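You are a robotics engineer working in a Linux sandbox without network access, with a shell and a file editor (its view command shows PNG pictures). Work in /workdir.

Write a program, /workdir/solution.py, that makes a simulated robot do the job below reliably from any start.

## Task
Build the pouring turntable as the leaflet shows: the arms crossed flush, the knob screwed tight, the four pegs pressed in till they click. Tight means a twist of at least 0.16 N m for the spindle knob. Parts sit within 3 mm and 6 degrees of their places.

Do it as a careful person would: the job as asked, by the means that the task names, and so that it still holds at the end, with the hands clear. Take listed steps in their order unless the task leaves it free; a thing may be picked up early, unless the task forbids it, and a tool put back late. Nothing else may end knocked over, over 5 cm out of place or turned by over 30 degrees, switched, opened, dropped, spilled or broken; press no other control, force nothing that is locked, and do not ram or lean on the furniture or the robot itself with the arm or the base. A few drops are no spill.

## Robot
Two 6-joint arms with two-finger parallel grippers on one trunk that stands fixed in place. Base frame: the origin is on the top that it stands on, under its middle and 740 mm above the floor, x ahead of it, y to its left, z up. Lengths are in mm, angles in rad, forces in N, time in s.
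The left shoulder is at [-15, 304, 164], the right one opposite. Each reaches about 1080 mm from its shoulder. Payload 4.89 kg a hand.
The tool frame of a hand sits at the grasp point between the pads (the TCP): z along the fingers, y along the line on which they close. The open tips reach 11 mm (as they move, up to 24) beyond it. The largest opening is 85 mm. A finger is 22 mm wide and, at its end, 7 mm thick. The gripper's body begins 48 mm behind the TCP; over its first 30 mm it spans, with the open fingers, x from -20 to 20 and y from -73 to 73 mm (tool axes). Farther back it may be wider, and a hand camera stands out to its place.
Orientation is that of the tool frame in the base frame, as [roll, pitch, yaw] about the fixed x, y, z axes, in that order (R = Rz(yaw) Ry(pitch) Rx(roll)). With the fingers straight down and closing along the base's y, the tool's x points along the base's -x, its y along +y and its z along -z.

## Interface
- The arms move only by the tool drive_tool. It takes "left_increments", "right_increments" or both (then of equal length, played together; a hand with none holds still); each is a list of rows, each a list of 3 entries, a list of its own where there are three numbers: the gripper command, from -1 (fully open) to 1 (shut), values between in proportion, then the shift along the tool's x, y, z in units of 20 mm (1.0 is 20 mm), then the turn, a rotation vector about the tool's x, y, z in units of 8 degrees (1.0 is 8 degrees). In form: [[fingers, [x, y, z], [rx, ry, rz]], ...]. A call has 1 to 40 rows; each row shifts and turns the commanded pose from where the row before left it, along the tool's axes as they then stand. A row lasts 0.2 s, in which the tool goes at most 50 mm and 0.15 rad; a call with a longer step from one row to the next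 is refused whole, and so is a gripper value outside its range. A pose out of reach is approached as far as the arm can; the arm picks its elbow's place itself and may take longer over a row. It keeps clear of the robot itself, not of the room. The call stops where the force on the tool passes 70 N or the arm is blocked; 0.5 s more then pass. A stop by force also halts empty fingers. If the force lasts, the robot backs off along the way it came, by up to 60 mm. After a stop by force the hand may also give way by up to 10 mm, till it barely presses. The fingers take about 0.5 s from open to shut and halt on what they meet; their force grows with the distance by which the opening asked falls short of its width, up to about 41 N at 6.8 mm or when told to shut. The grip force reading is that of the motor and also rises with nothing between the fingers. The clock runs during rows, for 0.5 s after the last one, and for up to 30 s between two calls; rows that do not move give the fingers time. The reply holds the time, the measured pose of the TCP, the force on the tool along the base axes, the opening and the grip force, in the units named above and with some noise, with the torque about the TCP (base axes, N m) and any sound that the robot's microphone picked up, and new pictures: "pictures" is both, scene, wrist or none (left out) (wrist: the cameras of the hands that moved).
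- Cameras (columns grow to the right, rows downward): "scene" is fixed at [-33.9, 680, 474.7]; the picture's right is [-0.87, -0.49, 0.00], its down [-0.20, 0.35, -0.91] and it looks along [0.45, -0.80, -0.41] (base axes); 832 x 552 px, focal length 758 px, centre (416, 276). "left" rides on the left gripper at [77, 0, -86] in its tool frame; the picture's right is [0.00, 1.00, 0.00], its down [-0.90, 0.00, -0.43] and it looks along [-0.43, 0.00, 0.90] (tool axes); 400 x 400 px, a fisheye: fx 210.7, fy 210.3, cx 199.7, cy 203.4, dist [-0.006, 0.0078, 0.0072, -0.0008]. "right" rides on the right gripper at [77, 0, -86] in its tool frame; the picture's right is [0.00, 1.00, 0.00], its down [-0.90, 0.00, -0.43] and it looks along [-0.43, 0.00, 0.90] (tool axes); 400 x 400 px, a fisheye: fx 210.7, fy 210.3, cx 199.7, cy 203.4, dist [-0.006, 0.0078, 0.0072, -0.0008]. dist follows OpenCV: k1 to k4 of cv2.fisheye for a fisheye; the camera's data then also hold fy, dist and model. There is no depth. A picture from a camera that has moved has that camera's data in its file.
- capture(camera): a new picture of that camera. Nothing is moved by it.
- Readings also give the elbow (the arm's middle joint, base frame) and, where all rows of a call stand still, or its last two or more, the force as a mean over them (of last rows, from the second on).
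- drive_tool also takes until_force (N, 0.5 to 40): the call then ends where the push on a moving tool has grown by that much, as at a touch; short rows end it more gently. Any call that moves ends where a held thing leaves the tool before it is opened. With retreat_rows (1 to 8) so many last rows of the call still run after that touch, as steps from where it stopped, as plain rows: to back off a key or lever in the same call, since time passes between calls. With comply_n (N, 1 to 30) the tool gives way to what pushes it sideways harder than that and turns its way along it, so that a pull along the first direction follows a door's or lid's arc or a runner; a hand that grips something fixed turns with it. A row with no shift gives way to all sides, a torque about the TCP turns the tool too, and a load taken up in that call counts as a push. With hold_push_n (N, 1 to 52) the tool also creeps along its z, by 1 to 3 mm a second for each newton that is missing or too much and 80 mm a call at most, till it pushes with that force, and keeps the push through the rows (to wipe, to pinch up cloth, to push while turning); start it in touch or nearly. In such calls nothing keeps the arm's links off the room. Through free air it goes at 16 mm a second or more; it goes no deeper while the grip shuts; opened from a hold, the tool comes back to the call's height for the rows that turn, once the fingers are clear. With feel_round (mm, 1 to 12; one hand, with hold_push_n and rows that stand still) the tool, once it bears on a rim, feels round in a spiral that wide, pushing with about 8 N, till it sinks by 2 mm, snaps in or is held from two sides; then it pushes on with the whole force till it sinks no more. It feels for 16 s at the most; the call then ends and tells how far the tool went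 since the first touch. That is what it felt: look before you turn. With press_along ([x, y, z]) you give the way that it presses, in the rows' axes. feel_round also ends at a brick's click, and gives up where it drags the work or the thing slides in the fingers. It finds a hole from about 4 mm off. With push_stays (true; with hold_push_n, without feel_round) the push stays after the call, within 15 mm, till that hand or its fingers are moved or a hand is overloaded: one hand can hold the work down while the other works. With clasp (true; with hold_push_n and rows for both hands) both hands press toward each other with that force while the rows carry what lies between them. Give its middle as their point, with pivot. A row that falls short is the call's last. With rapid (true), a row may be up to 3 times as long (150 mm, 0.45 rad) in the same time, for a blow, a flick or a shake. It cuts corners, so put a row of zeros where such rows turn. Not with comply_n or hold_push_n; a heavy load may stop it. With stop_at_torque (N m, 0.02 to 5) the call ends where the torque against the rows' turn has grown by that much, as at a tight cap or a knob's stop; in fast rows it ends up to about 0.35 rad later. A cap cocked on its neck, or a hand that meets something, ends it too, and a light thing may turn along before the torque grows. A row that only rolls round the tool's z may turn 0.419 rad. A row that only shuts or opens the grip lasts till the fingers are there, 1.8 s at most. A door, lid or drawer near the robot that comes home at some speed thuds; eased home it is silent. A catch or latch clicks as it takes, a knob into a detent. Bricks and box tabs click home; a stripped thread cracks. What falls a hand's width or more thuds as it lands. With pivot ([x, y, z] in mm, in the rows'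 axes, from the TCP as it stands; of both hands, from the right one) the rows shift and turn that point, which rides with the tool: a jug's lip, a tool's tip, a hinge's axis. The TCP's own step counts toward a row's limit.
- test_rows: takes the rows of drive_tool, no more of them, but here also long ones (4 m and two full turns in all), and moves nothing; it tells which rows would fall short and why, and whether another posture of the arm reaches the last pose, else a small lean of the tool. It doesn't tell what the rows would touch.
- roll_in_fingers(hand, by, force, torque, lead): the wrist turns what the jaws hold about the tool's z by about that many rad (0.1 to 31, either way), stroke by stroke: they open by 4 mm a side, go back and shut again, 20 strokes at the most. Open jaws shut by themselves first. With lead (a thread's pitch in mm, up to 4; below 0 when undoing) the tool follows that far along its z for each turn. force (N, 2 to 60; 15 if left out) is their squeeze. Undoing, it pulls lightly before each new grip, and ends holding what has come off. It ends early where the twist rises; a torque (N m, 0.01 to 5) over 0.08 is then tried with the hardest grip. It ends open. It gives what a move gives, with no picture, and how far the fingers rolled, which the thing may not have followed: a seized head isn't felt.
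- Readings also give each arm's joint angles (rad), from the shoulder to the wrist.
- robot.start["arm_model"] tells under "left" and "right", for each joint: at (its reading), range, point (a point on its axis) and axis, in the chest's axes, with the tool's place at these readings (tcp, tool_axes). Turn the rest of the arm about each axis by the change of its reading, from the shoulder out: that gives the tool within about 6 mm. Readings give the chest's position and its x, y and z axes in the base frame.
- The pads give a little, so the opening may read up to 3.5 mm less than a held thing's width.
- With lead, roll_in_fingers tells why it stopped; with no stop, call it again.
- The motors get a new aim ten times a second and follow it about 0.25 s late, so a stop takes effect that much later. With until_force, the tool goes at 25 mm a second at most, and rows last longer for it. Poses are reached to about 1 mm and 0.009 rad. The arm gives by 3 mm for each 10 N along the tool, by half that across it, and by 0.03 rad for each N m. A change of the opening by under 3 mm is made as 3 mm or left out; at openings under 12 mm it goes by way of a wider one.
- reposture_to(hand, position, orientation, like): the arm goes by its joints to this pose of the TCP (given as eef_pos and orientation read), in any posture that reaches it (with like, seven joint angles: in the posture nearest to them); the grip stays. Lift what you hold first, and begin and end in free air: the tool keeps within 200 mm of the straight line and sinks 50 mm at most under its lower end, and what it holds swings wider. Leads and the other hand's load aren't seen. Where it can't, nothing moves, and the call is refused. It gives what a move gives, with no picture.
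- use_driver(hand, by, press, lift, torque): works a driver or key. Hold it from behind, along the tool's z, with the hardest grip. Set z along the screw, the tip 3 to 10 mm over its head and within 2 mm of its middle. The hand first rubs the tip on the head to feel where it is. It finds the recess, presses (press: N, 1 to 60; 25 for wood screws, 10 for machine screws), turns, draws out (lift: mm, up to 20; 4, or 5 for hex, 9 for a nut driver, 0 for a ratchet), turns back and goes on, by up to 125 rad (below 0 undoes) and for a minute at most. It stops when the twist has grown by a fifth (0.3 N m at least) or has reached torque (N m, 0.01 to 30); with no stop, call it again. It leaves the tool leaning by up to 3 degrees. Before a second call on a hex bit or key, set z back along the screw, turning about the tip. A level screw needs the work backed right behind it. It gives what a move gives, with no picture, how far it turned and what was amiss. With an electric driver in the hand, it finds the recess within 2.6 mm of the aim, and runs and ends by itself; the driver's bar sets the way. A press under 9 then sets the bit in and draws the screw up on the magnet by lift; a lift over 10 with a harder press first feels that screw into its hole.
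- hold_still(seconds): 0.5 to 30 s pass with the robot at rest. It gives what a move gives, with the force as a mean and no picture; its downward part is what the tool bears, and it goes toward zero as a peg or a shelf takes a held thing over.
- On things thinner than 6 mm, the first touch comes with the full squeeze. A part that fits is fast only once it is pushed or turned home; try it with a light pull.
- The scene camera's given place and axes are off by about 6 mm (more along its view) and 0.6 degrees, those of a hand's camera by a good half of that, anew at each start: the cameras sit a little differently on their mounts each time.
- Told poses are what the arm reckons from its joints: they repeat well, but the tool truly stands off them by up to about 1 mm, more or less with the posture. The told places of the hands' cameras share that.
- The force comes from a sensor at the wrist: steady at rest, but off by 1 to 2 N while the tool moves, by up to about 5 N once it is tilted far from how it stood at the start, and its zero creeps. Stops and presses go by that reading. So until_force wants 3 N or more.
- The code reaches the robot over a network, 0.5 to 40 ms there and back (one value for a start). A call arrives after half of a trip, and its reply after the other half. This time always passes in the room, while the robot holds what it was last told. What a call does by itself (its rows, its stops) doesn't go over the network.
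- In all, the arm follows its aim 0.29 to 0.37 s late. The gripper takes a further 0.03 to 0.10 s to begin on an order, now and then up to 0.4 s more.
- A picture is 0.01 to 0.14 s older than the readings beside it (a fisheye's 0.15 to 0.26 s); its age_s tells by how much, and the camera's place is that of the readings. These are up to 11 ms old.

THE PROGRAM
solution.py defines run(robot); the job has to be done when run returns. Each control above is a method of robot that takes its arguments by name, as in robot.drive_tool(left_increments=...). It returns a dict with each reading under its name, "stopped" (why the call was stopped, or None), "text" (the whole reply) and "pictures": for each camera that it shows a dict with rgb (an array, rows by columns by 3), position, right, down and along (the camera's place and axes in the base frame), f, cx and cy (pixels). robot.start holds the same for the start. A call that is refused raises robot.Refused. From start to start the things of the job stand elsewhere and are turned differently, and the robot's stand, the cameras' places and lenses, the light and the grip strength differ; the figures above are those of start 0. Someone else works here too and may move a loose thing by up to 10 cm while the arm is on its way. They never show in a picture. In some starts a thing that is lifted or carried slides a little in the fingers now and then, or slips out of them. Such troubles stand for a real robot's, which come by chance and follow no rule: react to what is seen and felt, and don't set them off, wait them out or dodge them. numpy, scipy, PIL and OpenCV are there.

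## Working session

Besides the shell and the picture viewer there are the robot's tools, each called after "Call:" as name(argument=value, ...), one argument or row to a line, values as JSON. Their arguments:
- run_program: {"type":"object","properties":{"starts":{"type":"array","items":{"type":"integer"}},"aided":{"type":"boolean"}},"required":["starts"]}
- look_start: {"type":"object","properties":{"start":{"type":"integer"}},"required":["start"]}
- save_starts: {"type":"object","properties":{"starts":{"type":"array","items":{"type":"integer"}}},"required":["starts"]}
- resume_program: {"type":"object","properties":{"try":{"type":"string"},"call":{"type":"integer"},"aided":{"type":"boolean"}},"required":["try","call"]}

Start 0 reads:
clock: 0.0
left_eef_pos: [474.6, -8.4, 298.5]
left_orientation: [3.141, 0.0, -3.14]
left_force: [0.0, 0.0, 0.0]
left_torque: [0.0, 0.0, 0.0]
left_finger_gap: 85.0
left_finger_force: 0.0
left_joint angles: [0.576, 0.216, 0.0, 1.454, 1.67, 1.571, 0.576]
left_elbow: [132.1, 364.9, 579.0]
right_eef_pos: [295.1, -770.1, 312.4]
right_orientation: [-3.142, -0.002, 3.14]
right_force: [0.0, 0.0, 0.0]
right_torque: [0.0, 0.0, 0.0]
right_finger_gap: 85.0
right_finger_force: 0.1
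right_joint angles: [-1.302, -0.216, 0.0, 1.85, 1.634, 1.573, -1.3]
right_elbow: [43.0, -329.9, 579.2]
chest position: [0.1, 0.1, 164.0]
chest axes: [[1.0, 0.0004, 0.0], [-0.0004, 1.0, 0.0], [0.0, 0.0, 1.0]]
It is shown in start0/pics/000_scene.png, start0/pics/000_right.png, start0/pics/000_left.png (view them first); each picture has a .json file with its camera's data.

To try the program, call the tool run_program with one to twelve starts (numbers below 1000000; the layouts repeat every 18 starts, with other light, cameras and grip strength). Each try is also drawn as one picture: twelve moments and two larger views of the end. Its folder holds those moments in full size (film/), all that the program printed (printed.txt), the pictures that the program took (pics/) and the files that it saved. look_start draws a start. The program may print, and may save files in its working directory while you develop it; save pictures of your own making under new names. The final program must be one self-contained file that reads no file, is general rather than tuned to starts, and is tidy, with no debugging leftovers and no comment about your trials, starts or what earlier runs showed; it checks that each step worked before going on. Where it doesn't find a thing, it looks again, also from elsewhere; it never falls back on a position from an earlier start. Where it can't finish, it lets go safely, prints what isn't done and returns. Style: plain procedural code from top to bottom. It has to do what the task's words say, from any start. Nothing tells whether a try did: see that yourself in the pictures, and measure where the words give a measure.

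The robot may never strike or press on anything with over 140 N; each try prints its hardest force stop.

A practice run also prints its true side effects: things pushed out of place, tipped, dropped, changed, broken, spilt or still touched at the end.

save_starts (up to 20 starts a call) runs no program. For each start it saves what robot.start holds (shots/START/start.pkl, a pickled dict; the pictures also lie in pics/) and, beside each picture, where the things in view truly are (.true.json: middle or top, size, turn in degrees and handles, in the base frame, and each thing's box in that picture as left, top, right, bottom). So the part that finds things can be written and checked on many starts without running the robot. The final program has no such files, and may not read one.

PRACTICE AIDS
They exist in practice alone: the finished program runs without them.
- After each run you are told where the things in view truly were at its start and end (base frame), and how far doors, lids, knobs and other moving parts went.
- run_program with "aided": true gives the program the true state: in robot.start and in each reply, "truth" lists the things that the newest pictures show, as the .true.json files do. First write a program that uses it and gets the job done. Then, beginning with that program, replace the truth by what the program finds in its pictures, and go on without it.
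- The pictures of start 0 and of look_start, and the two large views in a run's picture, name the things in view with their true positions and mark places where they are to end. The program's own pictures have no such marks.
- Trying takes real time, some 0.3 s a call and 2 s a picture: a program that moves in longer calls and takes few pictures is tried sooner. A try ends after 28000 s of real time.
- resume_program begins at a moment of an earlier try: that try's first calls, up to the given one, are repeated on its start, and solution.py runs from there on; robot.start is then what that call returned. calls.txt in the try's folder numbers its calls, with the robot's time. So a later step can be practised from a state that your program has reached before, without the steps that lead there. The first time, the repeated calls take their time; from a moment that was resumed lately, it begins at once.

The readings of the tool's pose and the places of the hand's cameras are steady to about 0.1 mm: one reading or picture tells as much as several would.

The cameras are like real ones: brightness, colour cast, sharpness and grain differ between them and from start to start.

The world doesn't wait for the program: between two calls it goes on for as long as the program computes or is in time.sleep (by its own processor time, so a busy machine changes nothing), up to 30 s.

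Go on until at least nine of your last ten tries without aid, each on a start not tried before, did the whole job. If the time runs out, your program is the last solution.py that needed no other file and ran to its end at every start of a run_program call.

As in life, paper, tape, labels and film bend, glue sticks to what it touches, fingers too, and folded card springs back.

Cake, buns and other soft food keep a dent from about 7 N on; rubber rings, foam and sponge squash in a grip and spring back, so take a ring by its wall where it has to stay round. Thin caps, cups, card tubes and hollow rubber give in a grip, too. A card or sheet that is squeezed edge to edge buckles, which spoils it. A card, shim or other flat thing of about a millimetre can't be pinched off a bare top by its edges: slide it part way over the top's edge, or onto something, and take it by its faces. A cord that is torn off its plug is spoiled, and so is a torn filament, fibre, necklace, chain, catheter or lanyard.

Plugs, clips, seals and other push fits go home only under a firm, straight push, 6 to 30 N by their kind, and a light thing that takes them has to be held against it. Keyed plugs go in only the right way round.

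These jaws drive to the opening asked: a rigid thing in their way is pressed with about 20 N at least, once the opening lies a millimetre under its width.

```bash
cd /workdir; ls -laR . | head -50; cat start0/pics/*.json; nproc; free -g
```

```text
.:
total 16
drwxr-xr-x  4 agent agent 4096 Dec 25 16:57 .
drwxr-xr-x 22 root  root  4096 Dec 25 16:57 ..
drwxr-xr-x  2 agent agent 4096 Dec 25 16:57 pics
drwxr-xr-x  3 agent agent 4096 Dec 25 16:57 start0

./pics:
total 8
drwxr-xr-x 2 agent agent 4096 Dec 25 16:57 .
drwxr-xr-x 4 agent agent 4096 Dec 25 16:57 ..

./start0:
total 12
drwxr-xr-x 3 agent agent 4096 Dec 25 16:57 .
drwxr-xr-x 4 agent agent 4096 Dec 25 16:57 ..
drwxr-xr-x 2 agent agent 4096 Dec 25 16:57 pics

./start0/pics:
total 1072
drwxr-xr-x 2 agent agent   4096 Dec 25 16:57 .
drwxr-xr-x 3 agent agent   4096 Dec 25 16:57 ..
-rw-r--r-- 1 agent agent    269 Jan  1  1970 000_left.json
-rw-r--r-- 1 agent agent 254009 Jan  1  1970 000_left.png
-rw-r--r-- 1 agent agent    271 Jan  1  1970 000_right.json
-rw-r--r-- 1 agent agent 207485 Jan  1  1970 000_right.png
-rw-r--r-- 1 agent agent    196 Jan  1  1970 000_scene.json
-rw-r--r-- 1 agent agent 608732 Jan  1  1970 000_scene.png
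{"position": [396.9, -8.3, 384.6], "right": [-0.0012, 1.0, -0.0015], "down": [0.9025, 0.0018, 0.4308], "along": [0.4308, -0.0009, -0.9025], "f": 210.7, "cx": 199.7, "cy": 203.4, "fy": 210.3, "dist": [-0.006, 0.0078, 0.0072, -0.0008], "model": "fisheye", "age_s": 0.224}{"position": [218.5, -769.1, 398.4], "right": [0.0017, 1.0, -0.0012], "down": [0.9029, -0.0011, 0.4299], "along": [0.4299, -0.0018, -0.9029], "f": 210.7, "cx": 199.7, "cy": 203.4, "fy": 210.3, "dist": [-0.006, 0.0078, 0.0072, -0.0008], "model": "fisheye", "age_s": 0.212}{"position": [-33.9, 680.0, 474.7], "right": [-0.8698, -0.4935, 0.0], "down": [-0.2001, 0.3526, -0.9141], "along": [0.4511, -0.7951, -0.4055], "f": 758.3, "cx": 416.0, "cy": 276.0, "age_s": 0.093}2
               total        used        free      shared  buff/cache   available
Mem:               3           0           3           0           0           3
Swap:              0           0           0
```

View /workdir/start0/pics/000_scene.png

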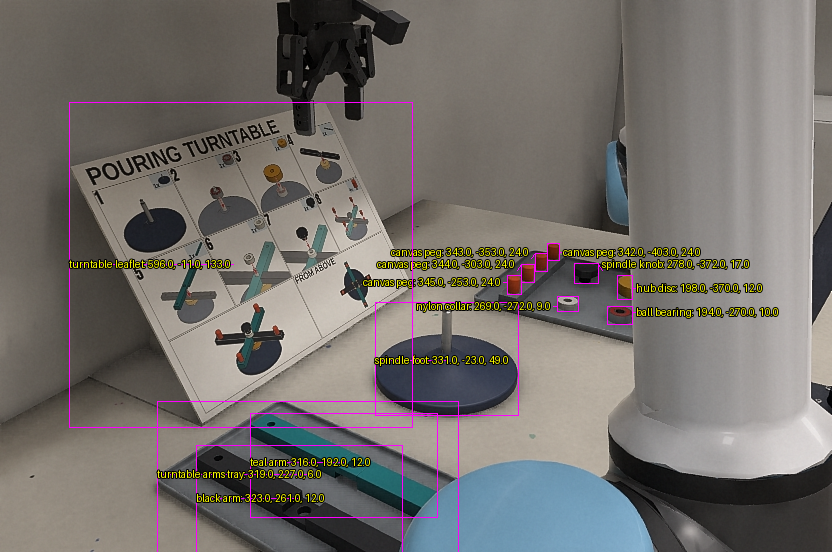

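View /workdir/start0/pics/000_left.png

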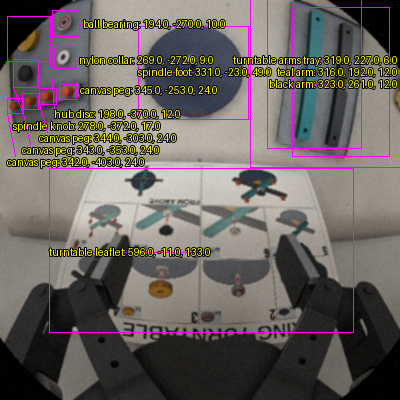

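View /workdir/start0/pics/000_right.png

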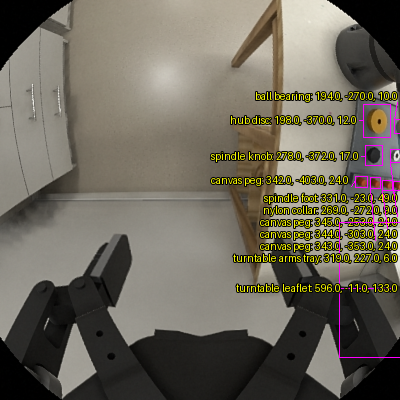

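Call:
save_starts(
  starts=[0,1,2,3,4,5,6,7,8,9,10,11,12,13,14,15,16,17],
)

```text
shots/0: start.pkl, pics/000_scene.true.json, pics/000_right.true.json, pics/000_left.true.json
shots/1: start.pkl, pics/000_scene.true.json, pics/000_right.true.json, pics/000_left.true.json
shots/2: start.pkl, pics/000_scene.true.json, pics/000_right.true.json, pics/000_left.true.json
shots/3: start.pkl, pics/000_scene.true.json, pics/000_right.true.json, pics/000_left.true.json
shots/4: start.pkl, pics/000_scene.true.json, pics/000_right.true.json, pics/000_left.true.json
shots/5: start.pkl, pics/000_scene.true.json, pics/000_right.true.json, pics/000_left.true.json
shots/6: start.pkl, pics/000_scene.true.json, pics/000_right.true.json, pics/000_left.true.json
shots/7: start.pkl, pics/000_scene.true.json, pics/000_right.true.json, pics/000_left.true.json
shots/8: start.pkl, pics/000_scene.true.json, pics/000_right.true.json, pics/000_left.true.json
shots/9: start.pkl, pics/000_scene.true.json, pics/000_right.true.json, pics/000_left.true.json
shots/10: start.pkl, pics/000_scene.true.json, pics/000_right.true.json, pics/000_left.true.json
shots/11: start.pkl, pics/000_scene.true.json, pics/000_right.true.json, pics/000_left.true.json
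shots/12: start.pkl, pics/000_scene.true.json, pics/000_right.true.json, pics/000_left.true.json
shots/13: start.pkl, pics/000_scene.true.json, pics/000_right.true.json, pics/000_left.true.json
shots/14: start.pkl, pics/000_scene.true.json, pics/000_right.true.json, pics/000_left.true.json
shots/15: start.pkl, pics/000_scene.true.json, pics/000_right.true.json, pics/000_left.true.json
shots/16: start.pkl, pics/000_scene.true.json, pics/000_right.true.json, pics/000_left.true.json
shots/17: start.pkl, pics/000_scene.true.json, pics/000_right.true.json, pics/000_left.true.json
```

```bash
cd /workdir; ls -R . | head -60; python3 -c "import cv2,scipy,numpy,sys;print(cv2.__version__,scipy.__version__,numpy.__version__,sys.version)"; pip list 2>/dev/null
```

```text
.:
pics
shots
start0

./pics:

./shots:
0
1
10
11
12
13
14
15
16
17
2
3
4
5
6
7
8
9

./shots/0:
pics
start.pkl

./shots/0/pics:
000_left.json
000_left.png
000_left.true.json
000_right.json
000_right.png
000_right.true.json
000_scene.json
000_scene.png
000_scene.true.json

./shots/1:
pics
start.pkl

./shots/1/pics:
000_left.json
000_left.png
000_left.true.json
000_right.json
000_right.png
000_right.true.json
000_scene.json
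000_scene.png
000_scene.true.json

./shots/10:
pics
start.pkl
4.12.0 1.16.1 2.3.5 3.13.15 (main, Aug  5 2026, 12:25:43) [GCC 15.3.0]
```

```bash
cd /workdir; cat shots/0/pics/000_scene.true.json; echo; cat shots/0/pics/000_left.true.json; echo; python3 -c "
import pickle
d=pickle.load(open('shots/0/start.pkl','rb'))
for k,v in d.items():
    if k=='pictures':
        for c,p in v.items(): print(c,{a:(b if a!='rgb' else b.shape) for a,b in p.items()})
    else: print(k,v)
"
python3 -c "
import cv2,numpy as np
ims=[cv2.imread(f'shots/{i}/pics/000_scene.png') for i in range(18)]
ims=[cv2.resize(i,(624,414),interpolation=cv2.INTER_AREA) for i in ims]
for k in range(2):
    cv2.imwrite(f'pics/m{k}.png',np.vstack([np.hstack(ims[k*9+r*3:k*9+r*3+3]) for r in range(3)]))
im=cv2.imread('shots/0/pics/000_scene.png')[90:440,60:420]
cv2.imwrite('pics/leaf.png',cv2.resize(im,None,fx=3.5,fy=3.5,interpolation=cv2.INTER_CUBIC))
"
```

```text
{"time_s": 0.0, "things": [{"name": "spindle foot", "centre": [331.0, -23.0, 49.0], "size": [170.0, 170.0, 98.0], "yaw": -2.0, "tilt": 0, "foot_top_z": [0.0, 98.0], "box": [375, 302, 518, 415]}, {"name": "ball bearing", "centre": [194.0, -270.0, 10.0], "size": [32.0, 32.0, 12.0], "yaw": 89.0, "tilt": 0, "foot_top_z": [4.0, 16.0], "box": [607, 306, 632, 324]}, {"name": "hub disc", "centre": [198.0, -370.0, 12.0], "size": [56.0, 56.0, 16.0], "yaw": 89.0, "tilt": 0, "foot_top_z": [4.0, 20.0], "box": [617, 275, 632, 299]}, {"name": "nylon collar", "centre": [269.0, -272.0, 9.0], "size": [28.0, 28.0, 10.0], "yaw": 89.0, "tilt": 0, "foot_top_z": [4.0, 14.0], "box": [557, 296, 578, 311]}, {"name": "black arm", "centre": [323.0, 261.0, 12.0], "size": [260.0, 26.0, 16.0], "yaw": 175.0, "tilt": 0, "foot_top_z": [4.0, 20.0], "box": [196, 445, 402, 552]}, {"name":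 "teal arm", "centre": [316.0, 192.0, 12.0], "size": [260.0, 26.0, 16.0], "yaw": 175.0, "tilt": 0, "foot_top_z": [4.0, 20.0], "box": [250, 413, 437, 517]}, {"name": "spindle knob", "centre": [278.0, -372.0, 17.0], "size": [38.0, 38.0, 25.0], "yaw": 89.0, "tilt": 0, "foot_top_z": [4.0, 29.0], "box": [574, 263, 598, 283]}, {"name": "canvas peg", "centre": [345.0, -253.0, 24.0], "size": [18.0, 18.0, 34.0], "yaw": 89.0, "tilt": 0, "foot_top_z": [7.0, 41.0], "box": [507, 275, 521, 294]}, {"name": "canvas peg", "centre": [344.0, -303.0, 24.0], "size": [18.0, 18.0, 34.0], "yaw": 89.0, "tilt": 0, "foot_top_z": [7.0, 41.0], "box": [521, 264, 534, 282]}, {"name": "canvas peg", "centre": [343.0, -353.0, 24.0], "size": [18.0, 18.0, 34.0], "yaw": 89.0, "tilt": 0, "foot_top_z": [7.0, 41.0], "box": [535, 253, 547, 271]}, {"name": "canvas peg", "centre": [342.0, -403.0, 24.0], "size": [18.0, 18.0, 34.0], "yaw": 89.0, "tilt": 0, "foot_top_z": [7.0, 41.0], "box": [547, 243, 559, 260]}, {"name": "turntable leaflet", "centre": [596.0, -11.0, 133.0], "size": [420.0, 193.0, 265.0], "yaw": -92.0, "tilt": 0, "foot_top_z": [0.0, 265.0], "box": [69, 102, 412, 427]}, {"name": "turntable arms tray", "centre": [319.0, 227.0, 6.0], "size": [170.0, 300.0, 11.0], "yaw": -95.0, "tilt": 0, "foot_top_z": [0.0, 11.0], "box": [157, 401, 458, 552]}]}
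{"time_s": 0.0, "things": [{"name": "spindle foot", "centre": [331.0, -23.0, 49.0], "size": [170.0, 170.0, 98.0], "yaw": -2.0, "tilt": 0, "foot_top_z": [0.0, 98.0], "box": [138, 26, 248, 119]}, {"name": "ball bearing", "centre": [194.0, -270.0, 10.0], "size": [32.0, 32.0, 12.0], "yaw": 89.0, "tilt": 0, "foot_top_z": [4.0, 16.0], "box": [52, 10, 79, 36]}, {"name": "hub disc", "centre": [198.0, -370.0, 12.0], "size": [56.0, 56.0, 16.0], "yaw": 89.0, "tilt": 0, "foot_top_z": [4.0, 20.0], "box": [7, 16, 50, 61]}, {"name": "nylon collar", "centre": [269.0, -272.0, 9.0], "size": [28.0, 28.0, 10.0], "yaw": 89.0, "tilt": 0, "foot_top_z": [4.0, 14.0], "box": [54, 47, 75, 68]}, {"name": "black arm", "centre": [323.0, 261.0, 12.0], "size": [260.0, 26.0, 16.0], "yaw": 175.0, "tilt": 0, "foot_top_z": [4.0, 20.0], "box": [292, 7, 389, 156]}, {"name": "teal arm", "centre": [316.0, 192.0, 12.0], "size": [260.0, 26.0, 16.0], "yaw": 175.0, "tilt": 0, "foot_top_z": [4.0, 20.0], "box": [267, -1, 361, 148]}, {"name": "spindle knob", "centre": [278.0, -372.0, 17.0], "size": [38.0, 38.0, 25.0], "yaw": 89.0, "tilt": 0, "foot_top_z": [4.0, 29.0], "box": [13, 59, 38, 87]}, {"name": "canvas peg", "centre": [345.0, -253.0, 24.0], "size": [18.0, 18.0, 34.0], "yaw": 89.0, "tilt": 0, "foot_top_z": [7.0, 41.0], "box": [59, 84, 76, 99]}, {"name": "canvas peg", "centre": [344.0, -303.0, 24.0], "size": [18.0, 18.0, 34.0], "yaw": 89.0, "tilt": 0, "foot_top_z": [7.0, 41.0], "box": [39, 88, 56, 104]}, {"name": "canvas peg", "centre": [343.0, -353.0, 24.0], "size": [18.0, 18.0, 34.0], "yaw": 89.0, "tilt": 0, "foot_top_z": [7.0, 41.0], "box": [22, 93, 38, 109]}, {"name": "canvas peg", "centre": [342.0, -403.0, 24.0], "size": [18.0, 18.0, 34.0], "yaw": 89.0, "tilt": 0, "foot_top_z": [7.0, 41.0], "box": [7, 98,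 23, 113]}, {"name": "turntable leaflet", "centre": [596.0, -11.0, 133.0], "size": [420.0, 193.0, 265.0], "yaw": -92.0, "tilt": 0, "foot_top_z": [0.0, 265.0], "box": [49, 168, 353, 332]}, {"name": "turntable arms tray", "centre": [319.0, 227.0, 6.0], "size": [170.0, 300.0, 11.0], "yaw": -95.0, "tilt": 0, "foot_top_z": [0.0, 11.0], "box": [250, -11, 400, 167]}]}
stopped None
text clock: 0.0
left_eef_pos: [474.6, -8.4, 298.5]
left_orientation: [3.141, 0.0, -3.14]
left_force: [0.0, 0.0, 0.0]
left_torque: [0.0, 0.0, 0.0]
left_finger_gap: 85.0
left_finger_force: 0.0
left_joint angles: [0.576, 0.216, 0.0, 1.454, 1.67, 1.571, 0.576]
left_elbow: [132.1, 364.9, 579.0]
right_eef_pos: [295.1, -770.1, 312.4]
right_orientation: [-3.142, -0.002, 3.14]
right_force: [0.0, 0.0, 0.0]
right_torque: [0.0, 0.0, 0.0]
right_finger_gap: 85.0
right_finger_force: 0.1
right_joint angles: [-1.302, -0.216, 0.0, 1.85, 1.634, 1.573, -1.3]
right_elbow: [43.0, -329.9, 579.2]
chest position: [0.1, 0.1, 164.0]
chest axes: [[1.0, 0.0004, 0.0], [-0.0004, 1.0, 0.0], [0.0, 0.0, 1.0]]
clock 0.0
left_eef_pos [474.6, -8.4, 298.5]
left_orientation [3.141, 0.0, -3.14]
left_force [0.0, 0.0, 0.0]
left_torque [0.0, 0.0, 0.0]
left_finger_gap 85.0
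left_finger_force 0.0
left_joint angles [0.576, 0.216, 0.0, 1.454, 1.67, 1.571, 0.576]
left_elbow [132.1, 364.9, 579.0]
right_eef_pos [295.1, -770.1, 312.4]
right_orientation [-3.142, -0.002, 3.14]
right_force [0.0, 0.0, 0.0]
right_torque [0.0, 0.0, 0.0]
right_finger_gap 85.0
right_finger_force 0.1
right_joint angles [-1.302, -0.216, 0.0, 1.85, 1.634, 1.573, -1.3]
right_elbow [43.0, -329.9, 579.2]
chest position [0.1, 0.1, 164.0]
chest axes [[1.0, 0.0004, 0.0], [-0.0004, 1.0, 0.0], [0.0, 0.0, 1.0]]
scene {'position': array([-33.9, 680. , 474.7]), 'right': array([-0.8698, -0.4935,  0.    ]), 'down': array([-0.2001,  0.3526, -0.9141]), 'along': array([ 0.4511, -0.7951, -0.4055]), 'f': 758.3, 'cx': 416.0, 'cy': 276.0, 'age_s': 0.093, 'rgb': (552, 832, 3)}
right {'position': array([ 218.5, -769.1,  398.4]), 'right': array([ 0.0017,  1.    , -0.0012]), 'down': array([ 0.9029, -0.0011,  0.4299]), 'along': array([ 0.4299, -0.0018, -0.9029]), 'f': 210.7, 'cx': 199.7, 'cy': 203.4, 'fy': 210.3, 'dist': array([-0.006 ,  0.0078,  0.0072, -0.0008]), 'model': 'fisheye', 'age_s': 0.212, 'rgb': (400, 400, 3)}
left {'position': array([396.9,  -8.3, 384.6]), 'right': array([-0.0012,  1.    , -0.0015]), 'down': array([0.9025, 0.0018, 0.4308]), 'along': array([ 4.308e-01, -9.000e-04, -9.025e-01]), 'f': 210.7, 'cx': 199.7, 'cy': 203.4, 'fy': 210.3, 'dist': array([-0.006 ,  0.0078,  0.0072, -0.0008]), 'model': 'fisheye', 'age_s': 0.224, 'rgb': (400, 400, 3)}
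arm_model {'left': {'at': [0.57526, 0.21572, 0.0, 1.45386, 1.66941, 1.57062, 0.57578], 'range': [[-2.96706, 2.96706], [-1.65806, 1.95477], [0.0, 0.0], [0.03491, 2.86234], [-1.15192, 4.76475], [-2.96706, 2.96706], [-3.05433, 3.05433]], 'point': [[60.0, 420.0, 0.0], [-15.1, 304.2, 0.0], [-15.1, 304.2, 0.0], [132.5, 364.6, 415.2], [459.9, 152.4, 376.5], [390.8, 45.9, 376.5], [474.7, -8.5, 276.5]], 'axis': [[0.0, 0.0, -1.0], [0.544, 0.8391, 0.0], [0.0, 0.0, 0.0], [0.544, 0.8391, 0.0], [-0.544, -0.8391, 0.0], [0.8391, -0.544, -0.0001], [0.0002, 0.0001, 1.0]], 'slides': [False, False, False, False, False, False, False], 'tcp': [474.6, -8.6, 134.5], 'tool_axes': [[-1.0, -0.0006, 0.0002], [-0.0006, 1.0, -0.0001], [-0.0002, -0.0001, -1.0]]}, 'right': {'at': [-1.30289, -0.21677, 0.0, 1.84987, 1.63276, 1.57184, -1.30062], 'range': [[-2.96706, 2.96706], [-1.65806, 1.95477], [0.0, 0.0], [0.03491, 2.86234], [-1.15192, 4.76475], [-2.96706, 2.96706], [-3.05433, 3.05433]], 'point': [[60.0, -420.0, 0.0], [193.1, -383.5, 0.0], [193.1, -383.5, 0.0], [42.5, -330.0, 415.1], [146.1, -707.3, 390.7], [268.6, -673.6, 390.7], [295.0, -770.1, 290.7]], 'axis': [[0.0, 0.0, 1.0], [0.9643, 0.2648, 0.0], [0.0, 0.0, 0.0], [0.9643, 0.2648, 0.0], [-0.9643, -0.2648, 0.0], [-0.2648, 0.9643, 0.0002], [-0.0011, -0.0001, -1.0]], 'slides': [False, False, False, False, False, False, False], 'tcp': [294.8, -770.1, 148.7], 'tool_axes': [[-1.0, 0.0021, 0.0011], [0.0021, 1.0, -0.0001], [-0.0011, -0.0001, -1.0]]}}
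```

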